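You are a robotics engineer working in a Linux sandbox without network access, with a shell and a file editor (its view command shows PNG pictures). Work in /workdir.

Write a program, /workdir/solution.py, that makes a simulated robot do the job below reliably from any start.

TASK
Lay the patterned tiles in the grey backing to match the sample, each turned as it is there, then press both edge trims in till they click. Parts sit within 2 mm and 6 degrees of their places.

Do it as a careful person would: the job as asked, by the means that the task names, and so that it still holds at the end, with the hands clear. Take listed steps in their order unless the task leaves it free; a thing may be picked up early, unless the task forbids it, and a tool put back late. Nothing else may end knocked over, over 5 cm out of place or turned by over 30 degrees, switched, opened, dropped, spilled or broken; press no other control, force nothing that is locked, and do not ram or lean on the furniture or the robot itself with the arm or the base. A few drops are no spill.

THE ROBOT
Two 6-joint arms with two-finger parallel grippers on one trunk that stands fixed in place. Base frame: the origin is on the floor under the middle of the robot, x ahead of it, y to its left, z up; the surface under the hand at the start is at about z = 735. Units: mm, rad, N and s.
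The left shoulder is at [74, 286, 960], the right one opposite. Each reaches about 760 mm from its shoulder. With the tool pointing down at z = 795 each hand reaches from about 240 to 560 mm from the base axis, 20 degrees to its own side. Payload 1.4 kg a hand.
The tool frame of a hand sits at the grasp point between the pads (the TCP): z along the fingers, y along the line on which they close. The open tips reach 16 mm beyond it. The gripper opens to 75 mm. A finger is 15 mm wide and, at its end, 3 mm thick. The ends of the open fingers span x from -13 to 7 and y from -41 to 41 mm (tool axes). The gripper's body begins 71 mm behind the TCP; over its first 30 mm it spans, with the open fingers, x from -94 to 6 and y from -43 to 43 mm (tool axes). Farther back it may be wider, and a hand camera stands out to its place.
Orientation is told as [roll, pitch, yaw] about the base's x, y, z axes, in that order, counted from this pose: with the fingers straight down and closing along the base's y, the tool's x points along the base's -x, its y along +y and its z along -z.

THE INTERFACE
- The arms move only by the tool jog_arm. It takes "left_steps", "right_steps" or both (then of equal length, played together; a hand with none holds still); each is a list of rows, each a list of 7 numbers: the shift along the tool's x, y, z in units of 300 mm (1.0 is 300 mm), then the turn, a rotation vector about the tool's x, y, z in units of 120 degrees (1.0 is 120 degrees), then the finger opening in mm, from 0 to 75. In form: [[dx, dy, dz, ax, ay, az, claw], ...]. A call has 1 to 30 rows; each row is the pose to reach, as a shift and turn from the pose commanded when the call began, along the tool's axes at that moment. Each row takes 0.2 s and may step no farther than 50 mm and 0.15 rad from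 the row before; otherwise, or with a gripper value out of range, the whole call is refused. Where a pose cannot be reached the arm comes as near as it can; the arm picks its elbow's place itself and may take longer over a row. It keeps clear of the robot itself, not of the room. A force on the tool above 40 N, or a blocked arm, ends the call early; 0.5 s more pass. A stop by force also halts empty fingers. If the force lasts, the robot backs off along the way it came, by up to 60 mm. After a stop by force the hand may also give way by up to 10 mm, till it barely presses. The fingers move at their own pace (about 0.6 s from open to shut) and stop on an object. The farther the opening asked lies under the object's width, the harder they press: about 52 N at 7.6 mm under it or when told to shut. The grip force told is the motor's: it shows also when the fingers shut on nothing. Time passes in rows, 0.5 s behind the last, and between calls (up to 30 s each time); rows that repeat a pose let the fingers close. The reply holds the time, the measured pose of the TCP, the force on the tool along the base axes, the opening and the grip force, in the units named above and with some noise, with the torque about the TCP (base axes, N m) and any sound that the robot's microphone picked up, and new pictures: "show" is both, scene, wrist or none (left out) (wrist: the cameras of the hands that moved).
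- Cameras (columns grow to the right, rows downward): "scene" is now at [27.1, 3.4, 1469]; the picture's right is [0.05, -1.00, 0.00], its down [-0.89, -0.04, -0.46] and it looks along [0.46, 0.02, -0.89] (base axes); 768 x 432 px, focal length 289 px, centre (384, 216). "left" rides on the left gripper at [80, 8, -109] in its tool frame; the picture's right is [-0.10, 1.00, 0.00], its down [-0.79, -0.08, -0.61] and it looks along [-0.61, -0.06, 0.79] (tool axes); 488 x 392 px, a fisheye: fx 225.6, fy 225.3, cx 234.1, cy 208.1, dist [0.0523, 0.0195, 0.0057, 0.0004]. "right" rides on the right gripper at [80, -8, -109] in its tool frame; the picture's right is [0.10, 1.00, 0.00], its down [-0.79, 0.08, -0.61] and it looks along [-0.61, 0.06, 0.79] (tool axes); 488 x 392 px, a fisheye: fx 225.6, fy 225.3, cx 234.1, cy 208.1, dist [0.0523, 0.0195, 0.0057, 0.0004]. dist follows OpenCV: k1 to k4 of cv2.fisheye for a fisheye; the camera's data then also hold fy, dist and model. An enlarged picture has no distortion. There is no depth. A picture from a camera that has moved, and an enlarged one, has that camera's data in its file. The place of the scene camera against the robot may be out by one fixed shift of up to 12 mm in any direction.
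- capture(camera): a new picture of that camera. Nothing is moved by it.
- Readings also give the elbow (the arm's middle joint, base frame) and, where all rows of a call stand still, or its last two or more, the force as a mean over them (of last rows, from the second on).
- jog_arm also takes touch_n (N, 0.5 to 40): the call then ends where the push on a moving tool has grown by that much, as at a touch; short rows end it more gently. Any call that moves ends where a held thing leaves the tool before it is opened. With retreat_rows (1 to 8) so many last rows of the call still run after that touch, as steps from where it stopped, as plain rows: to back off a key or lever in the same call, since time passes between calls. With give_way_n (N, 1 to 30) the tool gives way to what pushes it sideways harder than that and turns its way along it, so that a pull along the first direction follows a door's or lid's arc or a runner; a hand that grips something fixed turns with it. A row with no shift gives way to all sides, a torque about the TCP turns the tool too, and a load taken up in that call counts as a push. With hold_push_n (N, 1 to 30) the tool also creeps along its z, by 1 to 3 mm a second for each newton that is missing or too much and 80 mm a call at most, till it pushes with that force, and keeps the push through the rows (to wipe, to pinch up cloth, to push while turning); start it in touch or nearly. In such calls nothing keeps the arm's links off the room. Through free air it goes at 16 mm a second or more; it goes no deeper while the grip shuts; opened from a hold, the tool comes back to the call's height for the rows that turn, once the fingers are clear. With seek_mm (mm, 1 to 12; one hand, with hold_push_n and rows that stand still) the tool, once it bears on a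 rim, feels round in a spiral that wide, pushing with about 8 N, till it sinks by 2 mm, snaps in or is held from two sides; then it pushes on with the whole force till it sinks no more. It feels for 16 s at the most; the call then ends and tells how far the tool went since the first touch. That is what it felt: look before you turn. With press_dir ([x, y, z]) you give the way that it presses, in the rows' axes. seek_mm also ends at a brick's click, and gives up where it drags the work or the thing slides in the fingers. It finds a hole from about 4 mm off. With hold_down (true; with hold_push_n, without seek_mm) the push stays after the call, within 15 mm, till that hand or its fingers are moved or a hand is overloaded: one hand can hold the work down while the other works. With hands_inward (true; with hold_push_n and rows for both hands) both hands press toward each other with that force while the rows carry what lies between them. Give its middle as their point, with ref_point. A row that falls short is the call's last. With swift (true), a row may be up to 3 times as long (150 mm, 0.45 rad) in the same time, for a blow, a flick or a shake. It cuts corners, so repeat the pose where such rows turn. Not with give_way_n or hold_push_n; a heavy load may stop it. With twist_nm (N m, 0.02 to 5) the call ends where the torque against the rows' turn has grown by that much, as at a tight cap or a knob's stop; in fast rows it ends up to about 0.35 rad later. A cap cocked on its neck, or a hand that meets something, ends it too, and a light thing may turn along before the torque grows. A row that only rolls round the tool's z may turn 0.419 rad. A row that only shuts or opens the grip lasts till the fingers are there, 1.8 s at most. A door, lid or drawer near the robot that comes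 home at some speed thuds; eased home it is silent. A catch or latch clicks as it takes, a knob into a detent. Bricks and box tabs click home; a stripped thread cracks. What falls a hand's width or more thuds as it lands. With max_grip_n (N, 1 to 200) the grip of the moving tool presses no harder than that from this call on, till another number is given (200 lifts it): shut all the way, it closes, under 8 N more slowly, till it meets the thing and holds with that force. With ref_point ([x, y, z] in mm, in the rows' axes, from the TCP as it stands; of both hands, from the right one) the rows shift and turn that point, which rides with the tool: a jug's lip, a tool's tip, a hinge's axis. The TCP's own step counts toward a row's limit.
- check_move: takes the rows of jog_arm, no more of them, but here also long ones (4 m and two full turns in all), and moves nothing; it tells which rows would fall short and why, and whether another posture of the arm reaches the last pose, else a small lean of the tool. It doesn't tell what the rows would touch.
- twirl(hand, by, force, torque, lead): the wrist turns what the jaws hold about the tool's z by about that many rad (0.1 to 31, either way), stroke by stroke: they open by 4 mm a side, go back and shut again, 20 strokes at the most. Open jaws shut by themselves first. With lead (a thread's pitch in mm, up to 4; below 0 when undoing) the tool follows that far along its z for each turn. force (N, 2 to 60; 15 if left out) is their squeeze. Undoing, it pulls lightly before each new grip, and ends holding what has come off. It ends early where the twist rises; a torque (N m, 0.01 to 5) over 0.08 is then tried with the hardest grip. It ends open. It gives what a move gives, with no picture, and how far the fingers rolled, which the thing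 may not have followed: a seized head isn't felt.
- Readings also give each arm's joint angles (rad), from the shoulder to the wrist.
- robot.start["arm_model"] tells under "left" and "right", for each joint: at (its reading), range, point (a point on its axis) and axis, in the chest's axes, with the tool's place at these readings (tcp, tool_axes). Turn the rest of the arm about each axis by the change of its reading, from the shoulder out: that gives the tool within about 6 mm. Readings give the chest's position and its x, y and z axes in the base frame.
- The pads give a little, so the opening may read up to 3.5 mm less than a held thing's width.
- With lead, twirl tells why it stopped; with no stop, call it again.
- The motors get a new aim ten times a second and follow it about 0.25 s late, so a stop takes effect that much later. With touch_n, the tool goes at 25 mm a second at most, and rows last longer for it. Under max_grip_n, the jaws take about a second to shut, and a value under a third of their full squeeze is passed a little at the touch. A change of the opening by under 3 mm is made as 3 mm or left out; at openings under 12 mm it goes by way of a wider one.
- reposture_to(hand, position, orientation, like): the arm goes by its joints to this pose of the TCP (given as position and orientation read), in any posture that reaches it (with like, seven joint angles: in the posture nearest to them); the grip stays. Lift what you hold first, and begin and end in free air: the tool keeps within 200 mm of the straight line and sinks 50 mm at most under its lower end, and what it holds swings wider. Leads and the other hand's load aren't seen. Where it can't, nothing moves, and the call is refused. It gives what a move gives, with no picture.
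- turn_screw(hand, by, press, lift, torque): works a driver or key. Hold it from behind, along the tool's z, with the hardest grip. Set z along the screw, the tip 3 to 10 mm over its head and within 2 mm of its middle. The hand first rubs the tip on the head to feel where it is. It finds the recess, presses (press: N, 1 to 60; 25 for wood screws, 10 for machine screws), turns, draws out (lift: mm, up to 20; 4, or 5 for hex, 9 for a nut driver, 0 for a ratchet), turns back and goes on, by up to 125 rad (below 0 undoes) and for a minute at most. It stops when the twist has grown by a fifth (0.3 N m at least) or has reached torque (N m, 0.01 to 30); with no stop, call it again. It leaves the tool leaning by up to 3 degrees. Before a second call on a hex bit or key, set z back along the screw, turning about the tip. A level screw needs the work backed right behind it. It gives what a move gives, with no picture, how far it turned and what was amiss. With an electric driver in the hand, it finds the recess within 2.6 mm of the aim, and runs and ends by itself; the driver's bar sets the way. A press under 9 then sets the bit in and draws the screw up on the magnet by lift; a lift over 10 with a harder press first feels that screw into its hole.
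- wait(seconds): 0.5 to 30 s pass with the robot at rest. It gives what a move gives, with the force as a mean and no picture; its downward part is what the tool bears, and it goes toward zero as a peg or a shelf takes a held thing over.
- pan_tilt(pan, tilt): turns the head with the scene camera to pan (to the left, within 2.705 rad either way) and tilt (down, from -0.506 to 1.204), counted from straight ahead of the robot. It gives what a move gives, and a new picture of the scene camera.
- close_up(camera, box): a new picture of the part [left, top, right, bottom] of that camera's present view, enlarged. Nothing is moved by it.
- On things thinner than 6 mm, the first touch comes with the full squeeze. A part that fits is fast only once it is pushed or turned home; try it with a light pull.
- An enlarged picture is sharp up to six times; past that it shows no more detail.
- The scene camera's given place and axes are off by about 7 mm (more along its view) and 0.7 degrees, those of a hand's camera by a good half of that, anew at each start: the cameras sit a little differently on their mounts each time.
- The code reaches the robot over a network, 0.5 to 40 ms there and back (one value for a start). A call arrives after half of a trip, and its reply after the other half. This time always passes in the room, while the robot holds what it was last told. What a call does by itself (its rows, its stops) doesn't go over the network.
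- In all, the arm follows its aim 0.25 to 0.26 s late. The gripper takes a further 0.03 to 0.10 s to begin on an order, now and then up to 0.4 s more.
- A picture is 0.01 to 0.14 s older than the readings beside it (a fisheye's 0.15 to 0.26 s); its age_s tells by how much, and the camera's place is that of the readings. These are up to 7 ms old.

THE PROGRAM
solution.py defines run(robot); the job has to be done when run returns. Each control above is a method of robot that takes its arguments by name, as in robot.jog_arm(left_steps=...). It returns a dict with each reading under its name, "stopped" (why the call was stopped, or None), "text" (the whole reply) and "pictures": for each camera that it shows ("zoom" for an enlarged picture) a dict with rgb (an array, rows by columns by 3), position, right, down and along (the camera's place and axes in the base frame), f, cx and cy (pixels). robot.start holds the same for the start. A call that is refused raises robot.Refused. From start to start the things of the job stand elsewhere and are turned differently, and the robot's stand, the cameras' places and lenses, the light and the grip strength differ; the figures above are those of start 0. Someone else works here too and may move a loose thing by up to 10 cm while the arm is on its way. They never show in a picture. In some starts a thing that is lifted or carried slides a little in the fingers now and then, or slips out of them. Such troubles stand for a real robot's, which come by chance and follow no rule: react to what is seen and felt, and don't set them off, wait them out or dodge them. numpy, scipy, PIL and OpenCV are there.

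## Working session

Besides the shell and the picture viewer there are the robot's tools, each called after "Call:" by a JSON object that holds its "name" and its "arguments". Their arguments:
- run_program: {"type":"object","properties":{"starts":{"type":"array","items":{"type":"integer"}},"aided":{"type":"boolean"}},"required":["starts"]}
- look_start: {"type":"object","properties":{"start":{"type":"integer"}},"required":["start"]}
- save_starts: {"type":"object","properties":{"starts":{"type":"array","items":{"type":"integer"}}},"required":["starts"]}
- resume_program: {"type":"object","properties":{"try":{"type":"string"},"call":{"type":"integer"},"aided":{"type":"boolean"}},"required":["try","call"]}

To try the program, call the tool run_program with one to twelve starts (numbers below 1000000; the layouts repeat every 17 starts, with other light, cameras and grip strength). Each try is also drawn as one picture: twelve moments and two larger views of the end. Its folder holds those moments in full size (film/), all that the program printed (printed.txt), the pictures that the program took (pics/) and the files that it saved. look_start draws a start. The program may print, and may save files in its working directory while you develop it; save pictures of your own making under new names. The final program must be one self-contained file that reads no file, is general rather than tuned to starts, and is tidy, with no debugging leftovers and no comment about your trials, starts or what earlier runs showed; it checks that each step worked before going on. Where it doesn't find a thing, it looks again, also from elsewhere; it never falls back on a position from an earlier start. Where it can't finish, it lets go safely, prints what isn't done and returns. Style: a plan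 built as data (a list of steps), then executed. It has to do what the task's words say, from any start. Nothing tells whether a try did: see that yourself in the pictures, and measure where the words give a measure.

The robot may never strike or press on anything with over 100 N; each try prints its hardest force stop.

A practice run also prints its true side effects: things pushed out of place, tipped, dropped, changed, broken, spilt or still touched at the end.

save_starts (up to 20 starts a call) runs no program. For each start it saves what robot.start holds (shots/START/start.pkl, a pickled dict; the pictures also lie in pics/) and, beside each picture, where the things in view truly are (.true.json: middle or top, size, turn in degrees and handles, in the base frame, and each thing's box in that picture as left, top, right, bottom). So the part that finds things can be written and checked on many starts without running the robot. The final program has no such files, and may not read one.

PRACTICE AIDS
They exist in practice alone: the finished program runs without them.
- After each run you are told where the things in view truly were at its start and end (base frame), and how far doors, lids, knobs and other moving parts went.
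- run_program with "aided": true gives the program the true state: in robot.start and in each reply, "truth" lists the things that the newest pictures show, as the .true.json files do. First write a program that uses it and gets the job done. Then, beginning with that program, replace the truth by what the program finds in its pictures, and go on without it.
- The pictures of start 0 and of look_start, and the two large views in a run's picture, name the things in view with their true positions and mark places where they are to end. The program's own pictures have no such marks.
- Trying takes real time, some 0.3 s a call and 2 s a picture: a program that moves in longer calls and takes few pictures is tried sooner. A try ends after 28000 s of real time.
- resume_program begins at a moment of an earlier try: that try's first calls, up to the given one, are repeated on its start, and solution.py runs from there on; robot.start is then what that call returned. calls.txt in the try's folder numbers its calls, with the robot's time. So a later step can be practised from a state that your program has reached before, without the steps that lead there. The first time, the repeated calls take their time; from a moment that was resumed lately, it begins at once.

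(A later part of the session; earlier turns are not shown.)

View /tmp/all.png

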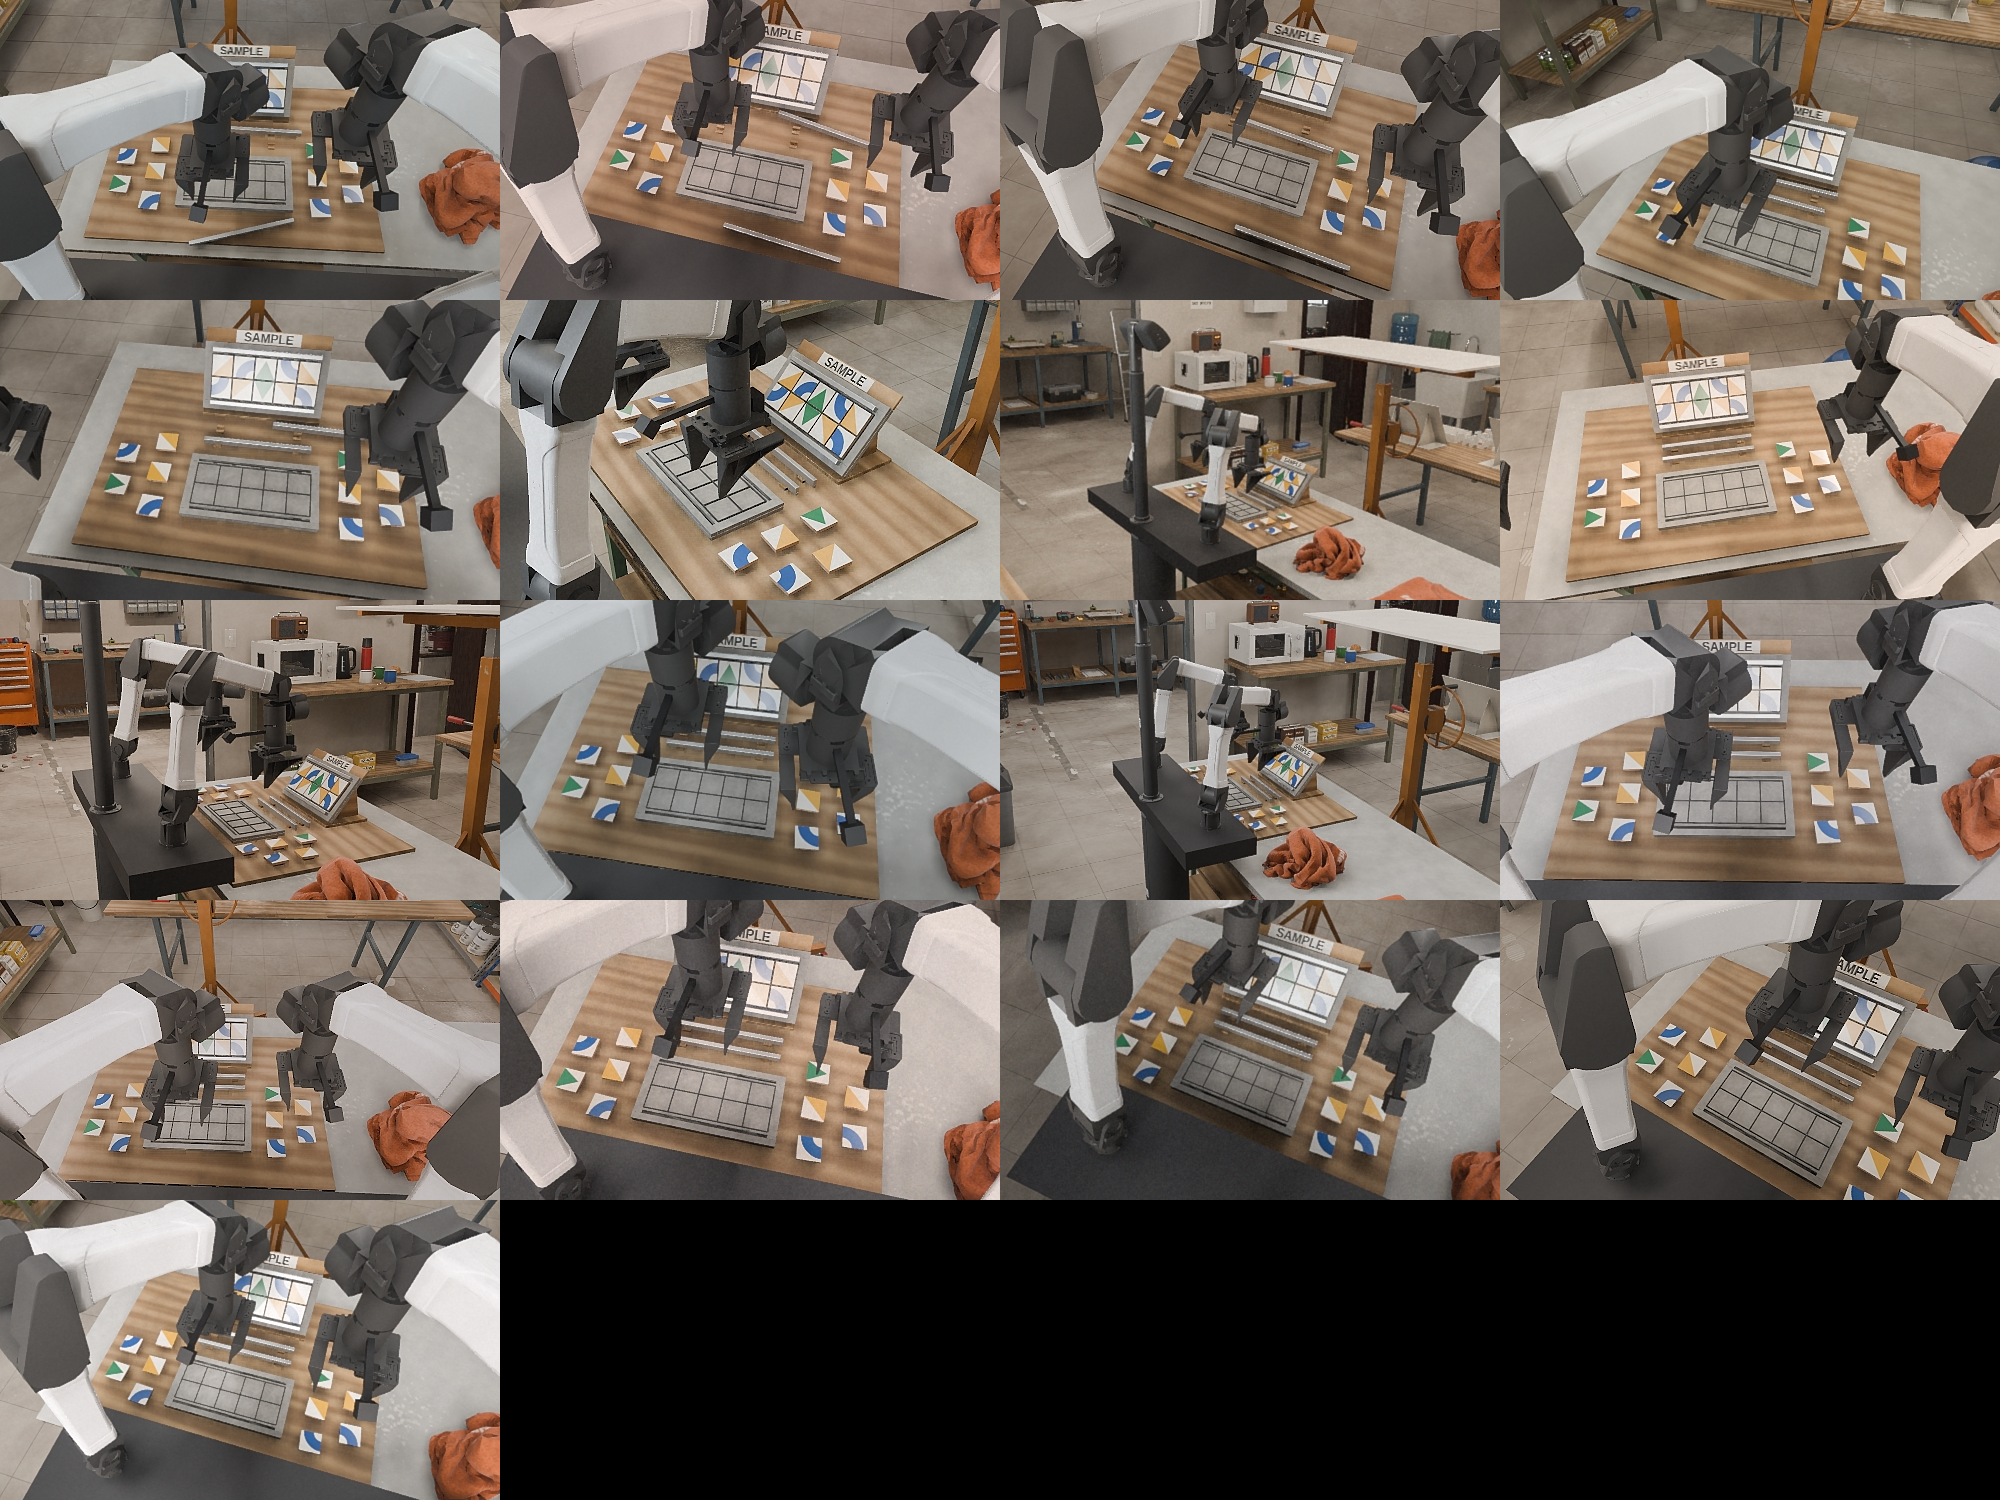

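```bash
cd /workdir; python3 -c "
import json,pickle
for s in range(17):
    T={}
    for c in ['scene','left','right']:
        d=json.load(open(f'shots/{s}/pics/000_{c}.true.json'))
        for t in d['things']:
            T[(t['name'],tuple(t['centre']))]=t
    p=pickle.load(open(f'shots/{s}/start.pkl','rb'))
    sc=p['pictures']['scene']
    print('==',s,p['left_position'],p['right_position'],p.get('head pan, tilt'),p['chest position'], sc['f'],sc['position'],sc['rgb'].shape,p['pictures']['left']['f'], list(p['pictures']))
    b=[t for t in T.values() if 'backing' in t['name']][0]
    print('    ',[(t['name'][:9],t['centre'],t.get('yaw')) for t in sorted(T.values(),key=lambda t:(t['name'],t['centre'])) if 'patterned' not in t['name'] and 'board' not in t['name']])
    print('    tiles',[(t['name'][0],int(t['centre'][0]-b['centre'][0]),int(t['centre'][1]-b['centre'][1]),int(t['yaw'])) for t in sorted(T.values(),key=lambda t:(t['centre'][1],t['centre'][0])) if 'patterned' in t['name']])
"

```

```text
== 0 [267.5, 52.7, 967.4] [286.4, -171.7, 1013.1] [0.047, 1.089] [-0.1, 0.1, 960.3] 289.4 [  27.1    3.4 1469. ] (432, 768, 3) 225.6 ['scene', 'right', 'left']
     [('aluminium', [270.0, 0.0, 757.0], -74.0), ('aluminium', [591.0, -30.0, 757.0], -92.0), ('grey tile', [415.0, 25.0, 758.0], -90.0)]
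    tiles [('b', -25, -315, -177), ('y', 65, -315, -93), ('b', -70, -225, 3), ('y', 20, -225, 87), ('g', 110, -225, -180), ('b', -70, 225, -93), ('y', 20, 225, -90), ('y', 110, 225, 93), ('g', -25, 315, 177), ('b', 65, 315, 90)]
== 1 [307.0, 128.8, 967.1] [345.9, -190.9, 966.7] [0.234, 1.147] [-0.1, 0.1, 960.1] 317.6 [  20.3   15.7 1464.9] (432, 768, 3) 225.6 ['scene', 'right', 'left']
     [('aluminium', [223.0, -37.0, 757.0], -94.0), ('aluminium', [554.0, -101.0, 757.0], 79.0), ('finished ', [660.0, 75.0, 830.0], -90.0), ('grey tile', [365.0, 75.0, 758.0], -90.0), ('orange wo', [360.0, -554.0, 776.0], None)]
    tiles [('b', -25, -315, -177), ('y', 65, -315, -93), ('b', -70, -225, 3), ('y', 20, -225, 87), ('g', 110, -225, 180), ('b', -70, 225, -93), ('y', 20, 225, -90), ('y', 110, 225, 93), ('g', -25, 315, 177), ('b', 65, 315, 90)]
== 2 [347.9, 185.0, 967.0] [303.4, -139.3, 996.9] [0.365, 1.117] [-0.0, -0.1, 959.9] 312.8 [  20.2   25.3 1467. ] (432, 768, 3) 225.6 ['scene', 'right', 'left']
     [('aluminium', [252.0, -24.0, 757.0], -91.0), ('aluminium', [548.0, 76.0, 757.0], -94.0), ('finished ', [710.0, 125.0, 830.0], -90.0), ('grey tile', [415.0, 125.0, 758.0], -90.0), ('orange wo', [410.0, -504.0, 776.0], None)]
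    tiles [('b', -25, -315, -177), ('y', 65, -315, -93), ('b', -70, -225, 3), ('y', 20, -225, 87), ('g', 110, -225, -180), ('b', -70, 225, -93), ('y', 20, 225, -90), ('y', 110, 225, 93), ('g', -25, 315, 177), ('b', 65, 315, 90)]
== 3 [290.3, 164.7, 1031.8] [268.6, -456.2, 965.1] [0.347, 0.874] [0.0, 0.0, 960.0] 326.2 [  38.6   30.6 1486.6] (432, 768, 3) 225.6 ['scene', 'right', 'left']
     [('aluminium', [595.0, 125.0, 757.0], -90.0), ('aluminium', [659.0, 100.0, 757.0], -89.0), ('grey tile', [465.0, 125.0, 758.0], -90.0), ('orange wo', [460.0, -504.0, 776.0], None)]
    tiles [('b', -25, -315, -177), ('y', 65, -315, -93), ('b', -70, -225, 3), ('y', 20, -225, 87), ('g', 110, -225, -180), ('b', -70, 225, -93), ('y', 20, 225, -90), ('y', 110, 225, 93), ('g', -25, 315, 177), ('b', 65, 315, 90)]
== 4 [289.1, 423.2, 965.7] [291.2, -162.7, 1024.4] [0.12, 1.066] [-0.0, -0.0, 960.1] 341.6 [  28.5    9.1 1470.6] (432, 768, 3) 225.6 ['scene', 'right', 'left']
     [('aluminium', [545.0, 25.0, 757.0], -90.0), ('aluminium', [608.0, -144.0, 757.0], -92.0), ('grey tile', [415.0, 25.0, 758.0], -90.0)]
    tiles [('b', -25, -315, -177), ('y', 65, -315, -93), ('b', -70, -225, 3), ('y', 20, -225, 87), ('g', 110, -225, -180), ('b', -70, 225, -93), ('y', 20, 225, -90), ('y', 110, 225, 93), ('g', -25, 315, 177), ('b', 65, 315, 90)]
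== 5 [318.4, 99.4, 966.5] [336.0, -206.1, 966.8] None [0.1, 0.2, 960.1] 593.5 [ -10.6 -801.1 1496.8] (432, 768, 3) 225.6 ['scene', 'right', 'left']
     [('aluminium', [595.0, 25.0, 757.0], -90.0), ('aluminium', [640.0, 25.0, 757.0], -90.0), ('grey tile', [465.0, 25.0, 758.0], -90.0)]
    tiles [('b', -25, -315, -177), ('y', 65, -315, -93), ('b', -70, -225, 3), ('y', 20, -225, 87), ('g', 110, -225, -180), ('b', -70, 225, -93), ('y', 20, 225, -90), ('y', 110, 225, 93), ('g', -25, 315, 177), ('b', 65, 315, 90)]
== 6 [341.5, 199.5, 967.1] [298.1, -150.0, 967.3] None [0.1, -0.1, 959.9] 593.5 [ -996.4 -1844.4  1745.7] (432, 768, 3) 225.6 ['scene', 'right', 'left']
     [('aluminium', [595.0, 125.0, 757.0], -90.0), ('aluminium', [640.0, 125.0, 757.0], -90.0), ('grey tile', [465.0, 125.0, 758.0], -90.0), ('orange wo', [460.0, -504.0, 776.0], None)]
    tiles [('b', -25, -315, -177), ('y', 65, -315, -93), ('b', -70, -225, 3), ('y', 20, -225, 87), ('g', 110, -225, -180), ('b', -70, 225, -93), ('y', 20, 225, -90), ('y', 110, 225, 93), ('g', -25, 315, 177), ('b', 65, 315, 90)]
== 7 [301.2, 398.7, 963.7] [348.5, -318.3, 967.1] [-0.164, 1.058] [0.0, -0.1, 960.1] 293.5 [  28.9  -12.4 1471.3] (432, 768, 3) 225.6 ['scene', 'right', 'left']
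     [('aluminium', [545.0, -25.0, 757.0], -90.0), ('aluminium', [590.0, -25.0, 757.0], -90.0), ('grey tile', [415.0, -25.0, 758.0], -90.0), ('orange wo', [410.0, -654.0, 776.0], None)]
    tiles [('b', -25, -315, -177), ('y', 65, -315, -93), ('b', -70, -225, 3), ('y', 20, -225, 87), ('g', 110, -225, -180), ('b', -70, 225, -93), ('y', 20, 225, -90), ('y', 110, 225, 93), ('g', -25, 315, 177), ('b', 65, 315, 90)]
== 8 [262.6, 77.1, 998.5] [319.4, -230.2, 966.9] None [0.2, 0.1, 960.0] 593.5 [ -294.2 -1577.6  1425.8] (432, 768, 3) 225.6 ['scene', 'right', 'left']
     [('aluminium', [495.0, 25.0, 757.0], -90.0), ('aluminium', [540.0, 25.0, 757.0], -90.0), ('finished ', [660.0, 25.0, 830.0], -90.0), ('grey tile', [365.0, 25.0, 758.0], -90.0), ('orange wo', [360.0, -604.0, 776.0], None)]
    tiles [('b', -25, -315, -177), ('y', 65, -315, -93), ('b', -70, -225, 3), ('y', 20, -225, 87), ('g', 110, -225, -180), ('b', -70, 225, -93), ('y', 20, 225, -90), ('y', 110, 225, 93), ('g', -25, 315, 177), ('b', 65, 315, 90)]
== 9 [301.6, 140.9, 1012.1] [264.4, -73.4, 1003.9] [0.148, 1.084] [-0.1, 0.0, 959.9] 337.7 [  26.9   10.9 1469.4] (432, 768, 3) 225.6 ['scene', 'right', 'left']
     [('aluminium', [495.0, 125.0, 757.0], -90.0), ('aluminium', [540.0, 125.0, 757.0], -90.0), ('finished ', [660.0, 125.0, 830.0], -90.0), ('grey tile', [365.0, 125.0, 758.0], -90.0)]
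    tiles [('b', -25, -315, -177), ('y', 65, -315, -93), ('b', -70, -225, 3), ('y', 20, -225, 87), ('g', 110, -225, -180), ('b', -70, 225, -93), ('y', 20, 225, -90), ('y', 110, 225, 93), ('g', -25, 315, 177), ('b', 65, 315, 90)]
== 10 [334.8, 205.6, 966.2] [300.2, -146.3, 989.2] None [0.2, -0.0, 959.9] 593.5 [ -611.5 -1920.5  1739.1] (432, 768, 3) 225.6 ['scene', 'right', 'left']
     [('aluminium', [445.0, 125.0, 757.0], -90.0), ('aluminium', [490.0, 125.0, 757.0], -90.0), ('finished ', [610.0, 125.0, 830.0], -90.0), ('grey tile', [315.0, 125.0, 758.0], -90.0), ('orange wo', [310.0, -504.0, 776.0], None)]
    tiles [('b', -25, -315, -177), ('y', 65, -315, -93), ('b', -70, -225, 3), ('y', 20, -225, 87), ('g', 110, -225, -180), ('b', -70, 225, -93), ('y', 20, 225, -90), ('y', 110, 225, 93), ('g', -25, 315, 177), ('b', 65, 315, 90)]
== 11 [264.6, 67.6, 967.4] [329.6, -217.0, 967.0] [0.016, 1.087] [-0.0, 0.0, 960.0] 335.2 [2.7400e+01 1.3000e+00 1.4691e+03] (432, 768, 3) 225.6 ['scene', 'right', 'left']
     [('aluminium', [495.0, 25.0, 757.0], -90.0), ('aluminium', [540.0, 25.0, 757.0], -90.0), ('finished ', [660.0, 25.0, 830.0], -90.0), ('grey tile', [365.0, 25.0, 758.0], -90.0), ('orange wo', [360.0, -604.0, 776.0], None)]
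    tiles [('b', -25, -315, -177), ('y', 65, -315, -93), ('b', -70, -225, 3), ('y', 20, -225, 87), ('g', 110, -225, -180), ('b', -70, 225, -93), ('y', 20, 225, -90), ('y', 110, 225, 93), ('g', -25, 315, 177), ('b', 65, 315, 90)]
== 12 [252.5, 108.0, 1016.3] [306.7, -130.2, 987.0] [0.03, 0.997] [0.0, 0.1, 960.1] 258.0 [  34.8    2.3 1476.1] (432, 768, 3) 225.6 ['scene', 'right', 'left']
     [('aluminium', [495.0, 125.0, 757.0], -90.0), ('aluminium', [540.0, 125.0, 757.0], -90.0), ('grey tile', [365.0, 125.0, 758.0], -90.0), ('orange wo', [360.0, -504.0, 776.0], None)]
    tiles [('b', -25, -315, -177), ('y', 65, -315, -93), ('b', -70, -225, 3), ('y', 20, -225, 87), ('g', 110, -225, -180), ('b', -70, 225, -93), ('y', 20, 225, -90), ('y', 110, 225, 93), ('g', -25, 315, 177), ('b', 65, 315, 90)]
== 13 [307.5, 128.1, 995.2] [319.2, -97.3, 966.7] [0.215, 1.117] [-0.2, -0.0, 960.0] 349.1 [  23.2   15.1 1467. ] (432, 768, 3) 225.6 ['scene', 'right', 'left']
     [('aluminium', [445.0, 125.0, 757.0], -90.0), ('aluminium', [490.0, 125.0, 757.0], -90.0), ('finished ', [610.0, 125.0, 830.0], -90.0), ('grey tile', [315.0, 125.0, 758.0], -90.0), ('orange wo', [310.0, -504.0, 776.0], None)]
    tiles [('b', -25, -315, -177), ('y', 65, -315, -93), ('b', -70, -225, 3), ('y', 20, -225, 87), ('g', 110, -225, -180), ('b', -70, 225, -93), ('y', 20, 225, -90), ('y', 110, 225, 93), ('g', -25, 315, 177), ('b', 65, 315, 90)]
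== 14 [349.7, 187.1, 966.8] [312.9, -109.3, 967.0] [0.414, 1.155] [-0.1, -0.0, 959.8] 319.0 [  15.7   27.1 1464.3] (432, 768, 3) 225.6 ['scene', 'right', 'left']
     [('aluminium', [445.0, 125.0, 757.0], -90.0), ('aluminium', [490.0, 125.0, 757.0], -90.0), ('finished ', [610.0, 125.0, 830.0], -90.0), ('grey tile', [315.0, 125.0, 758.0], -90.0), ('orange wo', [310.0, -504.0, 776.0], None)]
    tiles [('b', -25, -315, -177), ('y', 65, -315, -93), ('b', -70, -225, 3), ('y', 20, -225, 87), ('g', 110, -225, -180), ('b', -70, 225, -93), ('y', 20, 225, -90), ('y', 110, 225, 93), ('g', -25, 315, 177), ('b', 65, 315, 90)]
== 15 [302.0, 140.1, 1020.7] [321.5, -94.5, 966.8] [0.552, 1.068] [-0.1, 0.1, 960.0] 350.3 [  17.8   39.3 1470.4] (432, 768, 3) 225.6 ['scene', 'right', 'left']
     [('aluminium', [445.0, 125.0, 757.0], -90.0), ('aluminium', [490.0, 125.0, 757.0], -90.0), ('finished ', [610.0, 125.0, 830.0], -90.0), ('grey tile', [315.0, 125.0, 758.0], -90.0), ('orange wo', [310.0, -504.0, 776.0], None)]
    tiles [('b', -25, -315, -177), ('y', 65, -315, -93), ('b', -70, -225, 3), ('y', 20, -225, 87), ('g', 110, -225, -180), ('b', -70, 225, -93), ('y', 20, 225, -90), ('y', 110, 225, 93), ('g', -25, 315, 177), ('b', 65, 315, 90)]
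== 16 [298.8, 148.9, 967.3] [260.3, -79.8, 1019.3] [0.29, 1.134] [0.2, -0.1, 960.1] 291.6 [  20.2   19.8 1465.7] (432, 768, 3) 225.6 ['scene', 'right', 'left']
     [('aluminium', [445.0, 125.0, 757.0], -90.0), ('aluminium', [490.0, 125.0, 757.0], -90.0), ('finished ', [610.0, 125.0, 830.0], -90.0), ('grey tile', [315.0, 125.0, 758.0], -90.0)]
    tiles [('b', -25, -315, -177), ('y', 65, -315, -93), ('b', -70, -225, 3), ('y', 20, -225, 87), ('g', 110, -225, -180), ('b', -70, 225, -93), ('y', 20, 225, -90), ('y', 110, 225, 93), ('g', -25, 315, 177), ('b', 65, 315, 90)]
```

```bash
cd /workdir; python3 -c "
from PIL import Image
im=Image.open('shots/5/pics/000_scene.png').crop((200,30,650,330)); im=im.resize((im.width*3,im.height*3),Image.LANCZOS); im.save('/tmp/a.png')
import pickle
p=pickle.load(open('shots/5/start.pkl','rb')); print(p['text'])
"
```

```text
time_s: 0.0
left_position: [318.4, 99.4, 966.5]
left_orientation: [0.0, 0.002, -0.003]
left_contact_force: [-0.4, -0.1, 0.7]
left_wrist_torque: [0.04, -0.04, 0.01]
left_finger_gap: 75.0
left_finger_force: 0.0
left_joint angles: [0.585, 0.351, 0.0, 1.464, 1.326, 1.569, 0.583]
left_elbow: [151.9, 239.0, 1208.2]
right_position: [336.0, -206.1, 966.8]
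right_orientation: [0.003, 0.0, 0.0]
right_contact_force: [0.0, -0.2, -0.2]
right_wrist_torque: [0.0, -0.01, -0.02]
right_finger_gap: 75.0
right_finger_force: 0.1
right_joint angles: [0.283, 0.234, 0.0, 1.614, 1.292, 1.567, 0.283]
right_elbow: [138.2, -277.1, 1217.1]
chest position: [0.1, 0.2, 960.1]
chest axes: [[1.0, 0.0, 0.0], [0.0, 1.0, 0.0], [0.0, 0.0, 1.0]]
```

View /tmp/a.png

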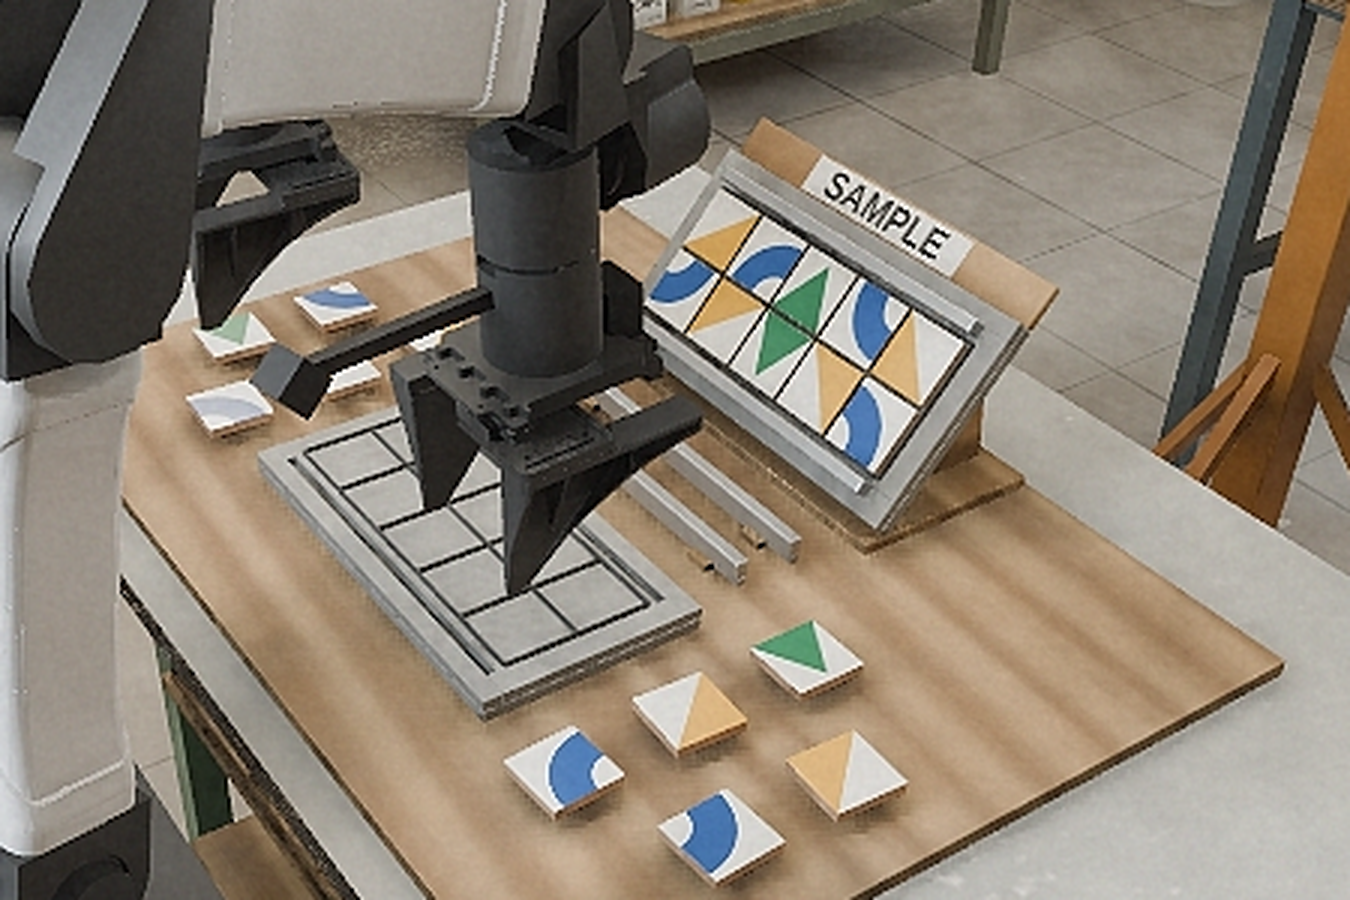

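```bash
mkdir -p /workdir/dev; cd /workdir; cat > dev/base.py <<'EOF'
import numpy as np, pickle, cv2
from scipy.spatial.transform import Rotation as Rot
R0=np.diag([-1.,1,-1])
def ori(r,p,y): return Rot.from_euler('xyz',[r,p,y]).as_matrix()@R0
class Arm:
    def __init__(s,robot,name):
        s.r=robot; s.n=name; s.read(robot.start); s.cp=s.p.copy(); s.cR=s.R.copy(); s.g=75.
    def read(s,rep):
        s.rep=rep
        s.p=np.array(rep[s.n+'_position'],float); s.R=ori(*rep[s.n+'_orientation'])
        s.f=np.array(rep[s.n+'_contact_force']); s.gap=rep[s.n+'_finger_gap']
    def go(s,p=None,R=None,g=None,step=40,hold=0,**kw):
        p=s.cp if p is None else np.array(p,float); R=s.cR if R is None else R
        if g is not None: s.g=g
        d=s.cR.T@(p-s.cp); w=Rot.from_matrix(s.cR.T@R).as_rotvec()
        n=int(max(1,np.ceil(np.linalg.norm(d)/step),np.ceil(np.linalg.norm(w)/0.14)))
        rows=[list(d*k/n/300)+list(w*k/n/np.radians(120))+[s.g] for k in range(1,n+1)]
        rows+= [rows[-1]]*hold
        rep=s.r.jog_arm(**{s.n+'_steps':[[float(v) for v in r] for r in rows]},**kw)
        s.cp=p.copy(); s.cR=R.copy(); s.read(rep)
        print(s.n,'cmd',np.round(p,1),'err',np.round(s.p-p,1),'rot',np.round(np.degrees(Rot.from_matrix(s.R@R.T).as_rotvec()),2),'f',s.f,'gap',s.gap,rep['stopped'],'t',rep['time_s'])
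        return rep
EOF
cat dev/base.py > solution.py; cat >> solution.py <<'EOF'
def run(robot):
    L=Arm(robot,'left'); R=Arm(robot,'right')
    print(robot.start['truth'])
    out=[]
    def look(a,boxes=()):
        rep=robot.capture(camera=a.n); out.append(rep); print(rep.keys()); 
        for b in boxes:
            rep=robot.close_up(camera=a.n,box=b); out.append(rep)
            print({k:(v if k!='rgb' else v.shape) for k,v in rep['pictures']['zoom'].items()}, rep['text'][:200])
    L.go([300,300,960],ori(0,0,0))
    R.go([415,-25,900],ori(0,0,0)); look(R,[[100,60,370,280]])
    R.go([415,-25,800],ori(0,0,0)); look(R,[[130,100,340,270],[194,170,274,234]])
    R.go([415,-160,800],ori(0,0,0)); look(R,[[130,100,340,270]])
    R.go([415,-190,810],ori(0,0,np.pi/2)); look(R,[[130,100,340,270]])
    R.go([415,-140,800],ori(0,0,np.pi/2)); look(R,[[130,100,340,270]])
    R.go([560,-180,800],ori(0,0,np.pi/2)); look(R,[[130,100,340,270]])
    R.go([560,-130,810],ori(0,0,0)); look(R,[[130,100,340,270]])
    R.go([420,-250,800],ori(0,0,0)); look(R,[[130,100,340,270]])
    pickle.dump(out,open('out.pkl','wb'))
EOF
```

```text
(no output)
```

Call:
{"name": "run_program", "arguments": {"starts": [7], "aided": true}}

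```text
start 7: the program ran to its end; ended at 13 s after 26 calls; force stops 0; side effects: none; picture: runs/003_start7/film.png
truly, at the start (base frame, mm): yellow patterned tile middle [435.0, -250.0, 759.0], turned 87.0 degrees; blue patterned tile middle [345.0, 200.0, 759.0], turned -93.0 degrees; green patterned tile middle [390.0, 290.0, 759.0], turned 177.0 degrees; blue patterned tile middle [390.0, -340.0, 759.0], turned -177.0 degrees; yellow patterned tile middle [435.0, 200.0, 759.0], turned -90.0 degrees; blue patterned tile middle [345.0, -250.0, 759.0], turned 3.0 degrees; yellow patterned tile middle [480.0, -340.0, 759.0], turned -93.0 degrees; green patterned tile middle [525.0, -250.0, 759.0], turned -180.0 degrees; yellow patterned tile middle [525.0, 200.0, 759.0], turned 93.0 degrees; blue patterned tile middle [480.0, 290.0, 759.0], turned 90.0 degrees; aluminium edge trim middle [545.0, -25.0, 757.0], turned -90.0 degrees; aluminium edge trim middle [590.0, -25.0, 757.0], turned -90.0 degrees; grey tile backing middle [415.0, -25.0, 758.0], turned -90.0 degrees; orange work t-shirt middle [410.0, -654.0, 776.0], its own corners (two of the hem, then the upper outer ends) [[274.0, -610.0, 737.0], [410.0, -636.0, 736.0], [324.0, -731.0, 738.0], [340.0, -575.0, 736.0]], the middle of its top edge [549.0, -663.0, 744.0], 13% lying open; tiling kit board middle [515.0, -25.0, 745.0], turned -90.0 degrees
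truly, at the end (base frame, mm): yellow patterned tile middle [435.0, -250.0, 759.0], turned 87.0 degrees; blue patterned tile middle [345.0, 200.0, 759.0], turned -93.0 degrees; green patterned tile middle [390.0, 290.0, 759.0], turned 177.0 degrees; blue patterned tile middle [390.0, -340.0, 759.0], turned -177.0 degrees; yellow patterned tile middle [435.0, 200.0, 759.0], turned -90.0 degrees; blue patterned tile middle [345.0, -250.0, 759.0], turned 3.0 degrees; yellow patterned tile middle [480.0, -340.0, 759.0], turned -93.0 degrees; green patterned tile middle [525.0, -250.0, 759.0], turned -180.0 degrees; yellow patterned tile middle [525.0, 200.0, 759.0], turned 93.0 degrees; blue patterned tile middle [480.0, 290.0, 759.0], turned 90.0 degrees; aluminium edge trim middle [545.0, -25.0, 757.0], turned -90.0 degrees; aluminium edge trim middle [590.0, -25.0, 757.0], turned -90.0 degrees; tiling kit board middle [515.0, -25.0, 745.0], turned -90.0 degrees; finished border sample middle [710.0, -25.0, 830.0], turned -90.0 degrees; grey tile backing middle [415.0, -25.0, 758.0], turned -90.0 degrees
241.4, 'cy': 301.0, 'age_s': 0.219, 'rgb': (488, 488, 3)} 2.04 times; it has an f, cx and cy of its own
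right cmd [ 415. -190.  810.] err [-0.4 -0.2 -2. ] rot [-0.23  0.23 -0.39] f [1.3 0.1 1. ] gap 74.9 None t 8.6
dict_keys(['stopped', 'text', 'taken', 'truth', 'pictures'])
{'position': array([ 422.1, -269.6,  917.6]), 'right': array([-0.996 , -0.0896,  0.0032]), 'down': array([-0.0691,  0.7897,  0.6096]), 'along': array([-0.0572,  0.6069, -0.7927]), 'f': 459.7, 'cx': 241.4, 'cy': 301.0, 'age_s': 0.21, 'rgb': (488, 488, 3)} 2.04 times; it has an f, cx and cy of its own
right cmd [ 415. -140.  800.] err [ 0.2 -0.6  1.2] rot [ 0.17 -0.17 -0.1 ] f [-2.7 -2.3  0.6] gap 74.9 None t 9.6
dict_keys(['stopped', 'text', 'taken', 'truth', 'pictures'])
{'position': array([ 422.4, -220.7,  910.7]), 'right': array([-0.9956, -0.0937, -0.0057]), 'down': array([-0.0774,  0.785 ,  0.6147]), 'along': array([-0.0532,  0.6124, -0.7888]), 'f': 459.7, 'cx': 241.4, 'cy': 301.0, 'age_s': 0.215, 'rgb': (488, 488, 3)} 2.04 times; it has an f, cx and cy of its own
right cmd [ 560. -180.  800.] err [1.3 1.5 2.4] rot [ 0.11 -0.4  -0.22] f [-6.  -1.7 -0.9] gap 74.9 None t 11.2
dict_keys(['stopped', 'text', 'taken', 'truth', 'pictures'])
{'position': array([ 568.2, -258.1,  911.9]), 'right': array([-0.9957, -0.0922, -0.0075]), 'down': array([-0.0774,  0.7865,  0.6128]), 'along': array([-0.0507,  0.6108, -0.7902]), 'f': 459.7, 'cx': 241.4, 'cy': 301.0, 'age_s': 0.208, 'rgb': (488, 488, 3)} 2.04 times; it has an f, cx and cy of its own
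right cmd [ 560. -130.  810.] err [  0.4 -45.4  -7. ] rot [-0.24 -0.39 86.29] f [ 3.2  0.3 -0.8] gap 74.9 None t 12.0
dict_keys(['stopped', 'text', 'taken', 'truth', 'pictures'])
{'position': array([ 562.6, -255.8,  912.4]), 'right': array([-0.9995, -0.031 , -0.0076]), 'down': array([-0.0292,  0.7896,  0.6129]), 'along': array([-0.013 ,  0.6128, -0.7901]), 'f': 459.7, 'cx': 241.4, 'cy': 301.0, 'age_s': 0.203, 'rgb': (488, 488, 3)} 2.04 times; it has an f, cx and cy of its own
right cmd [ 420. -250.  800.] err [139.8  69.   -2.4] rot [5.000e-02 2.200e-01 8.589e+01] f [1.9 0.4 0.7] gap 74.9 None t 12.8
dict_keys(['stopped', 'text', 'taken', 'truth', 'pictures'])
{'position': array([ 562.1, -260.5,  907.3]), 'right': array([-0.9997, -0.0249,  0.0034]), 'down': array([-0.0175,  0.7915,  0.6109]), 'along': array([-0.0179,  0.6107, -0.7917]), 'f': 459.7, 'cx': 241.4, 'cy': 301.0, 'age_s': 0.209, 'rgb': (488, 488, 3)} 2.04 times; it has an f, cx and cy of its own
```

```bash
cd /workdir/runs/003_start7; ls . pics film; cat calls.txt; grep -v "^dict_keys\|^{'pos" printed.txt | cut -c1-250
```

```text
.:
calls.txt
film
film.png
out.pkl
pics
printed.txt
solution.py

film:
00_0s.png
01_0s.png
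02_6s.png
03_6s.png
04_6s.png
05_6s.png
06_11s.png
07_11s.png
08_11s.png
09_11s.png
10_13s.png
11_13s.png

pics:
000_left.json
000_left.png
000_right.json
000_right.png
000_scene.json
000_scene.png
003_right.json
003_right.png
004_zoom.json
004_zoom.png
006_right.json
006_right.png
007_zoom.json
007_zoom.png
008_zoom.json
008_zoom.png
011_right.json
011_right.png
012_zoom.json
012_zoom.png
014_right.json
014_right.png
015_zoom.json
015_zoom.png
017_right.json
017_right.png
018_zoom.json
018_zoom.png
021_right.json
021_right.png
022_zoom.json
022_zoom.png
024_right.json
024_right.png
025_zoom.json
025_zoom.png
027_right.json
027_right.png
028_zoom.json
028_zoom.png
1 1.1 s jog_arm
2 3.2 s jog_arm
3 3.2 s capture
4 3.2 s close_up
5 4.4 s jog_arm
6 4.4 s capture
7 4.4 s close_up
8 4.4 s close_up
9 5.7 s jog_arm
10 5.7 s capture
11 5.7 s close_up
12 8.6 s jog_arm
13 8.6 s capture
14 8.7 s close_up
15 9.6 s jog_arm
16 9.6 s capture
17 9.6 s close_up
18 11.2 s jog_arm
19 11.2 s capture
20 11.2 s close_up
21 12.0 s jog_arm
22 12.0 s capture
23 12.1 s close_up
24 12.8 s jog_arm
25 12.8 s capture
26 12.8 s close_up
[{'name': 'yellow patterned tile', 'centre': [435.0, -250.0, 759.0], 'size': [50.0, 50.0, 8.0], 'yaw': 87.0, 'tilt': 0, 'foot_top_z': [755.0, 763.0]}, {'name': 'blue patterned tile', 'centre': [345.0, 200.0, 759.0], 'size': [50.0, 50.0, 8.0], 'yaw': 
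left cmd [300. 300. 960.] err [0.8 1.2 0.2] rot [ 0.23  0.29 -0.12] f [0.5 0.7 1. ] gap 74.9 None t 1.1
right cmd [415. -25. 900.] err [ 0.7 -1.1  2.6] rot [ 0.11 -0.11 -0.17] f [-4.3 -2.7 -1. ] gap 74.9 None t 3.2
right cmd [415. -25. 800.] err [2.6 3.1 6. ] rot [ 0.4  -0.29 -0.17] f [-0.4 -0.1  0.2] gap 74.9 None t 4.4
right cmd [ 415. -160.  800.] err [-0.1  1.4 -1.6] rot [-0.29  0.29 -0.17] f [ 3.7  1.9 -2. ] gap 74.9 None t 5.7
right cmd [ 415. -190.  810.] err [-0.4 -0.2 -2. ] rot [-0.23  0.23 -0.39] f [1.3 0.1 1. ] gap 74.9 None t 8.6
right cmd [ 415. -140.  800.] err [ 0.2 -0.6  1.2] rot [ 0.17 -0.17 -0.1 ] f [-2.7 -2.3  0.6] gap 74.9 None t 9.6
right cmd [ 560. -180.  800.] err [1.3 1.5 2.4] rot [ 0.11 -0.4  -0.22] f [-6.  -1.7 -0.9] gap 74.9 None t 11.2
right cmd [ 560. -130.  810.] err [  0.4 -45.4  -7. ] rot [-0.24 -0.39 86.29] f [ 3.2  0.3 -0.8] gap 74.9 None t 12.0
right cmd [ 420. -250.  800.] err [139.8  69.   -2.4] rot [5.000e-02 2.200e-01 8.589e+01] f [1.9 0.4 0.7] gap 74.9 None t 12.8
```

View /workdir/runs/003_start7/film.png

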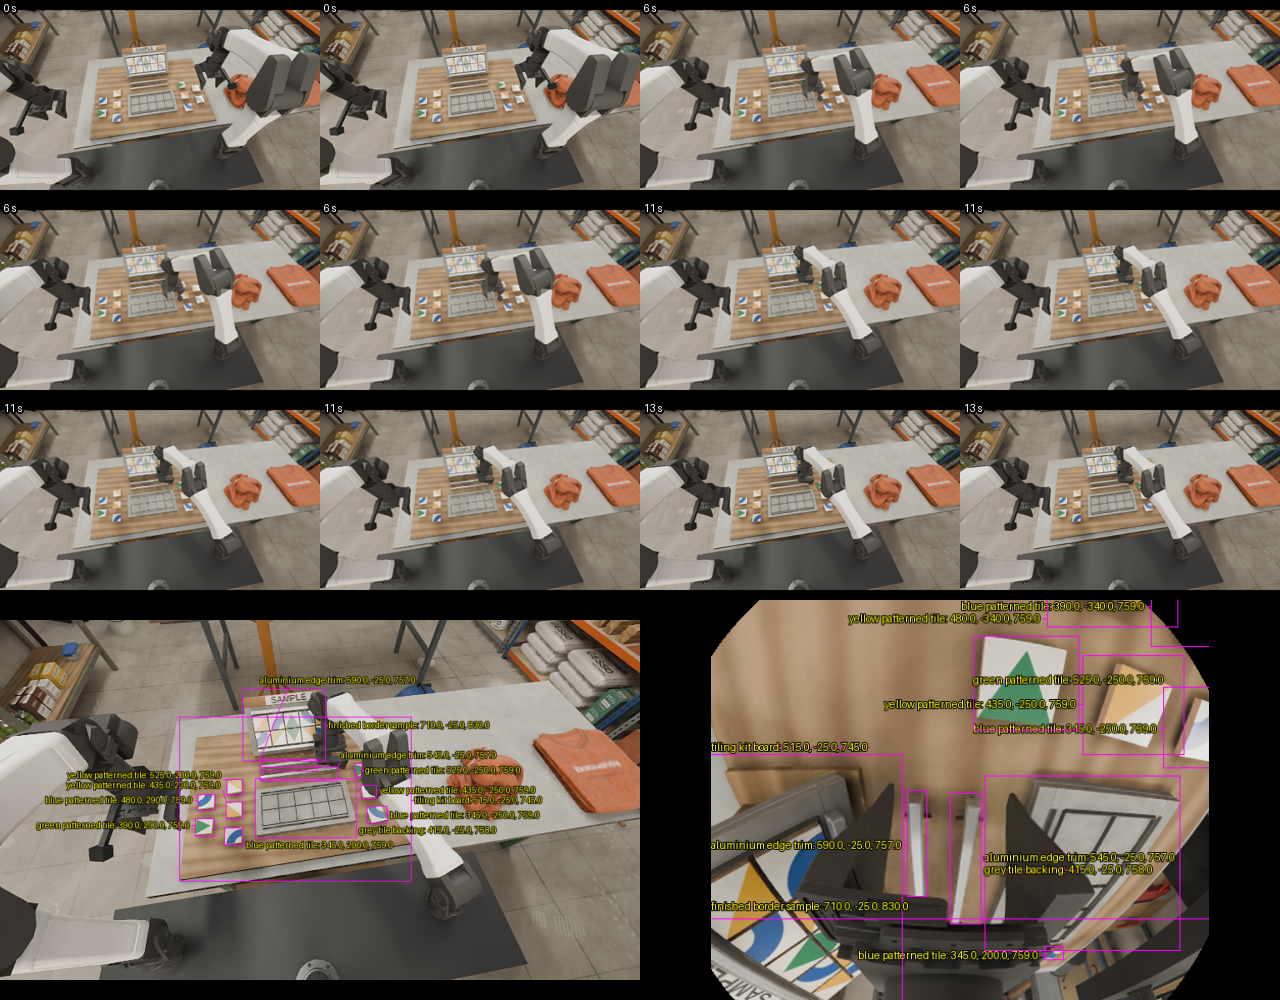

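```bash
cd /workdir; cat > dev/mont.py <<'EOF'
import sys
from PIL import Image, ImageDraw
def mont(files,out='/tmp/m.png',cols=3,scale=1.0,rot=False):
    ims=[Image.open(f).convert('RGB') for f in files]
    if rot: ims=[i.rotate(180) for i in ims]
    ims=[i.resize((int(i.width*scale),int(i.height*scale)),Image.LANCZOS) for i in ims]
    w=max(i.width for i in ims); h=max(i.height for i in ims)
    W=Image.new('RGB',(w*min(cols,len(ims)),h*((len(ims)+cols-1)//cols)))
    for k,i in enumerate(ims):
        ImageDraw.Draw(i).text((3,3),files[k].split('/')[-1],fill=(255,0,255))
        W.paste(i,((k%cols)*w,(k//cols)*h))
    W.save(out)
if __name__=='__main__':
    mont(sys.argv[3:],cols=int(sys.argv[1]),scale=float(sys.argv[2]))
EOF
cd runs/003_start7/pics; python3 /workdir/dev/mont.py 3 1.3 003_right.png 004_zoom.png 006_right.png 007_zoom.png 008_zoom.png 012_zoom.png 015_zoom.png 018_zoom.png 022_zoom.png
```

```text
(no output)
```

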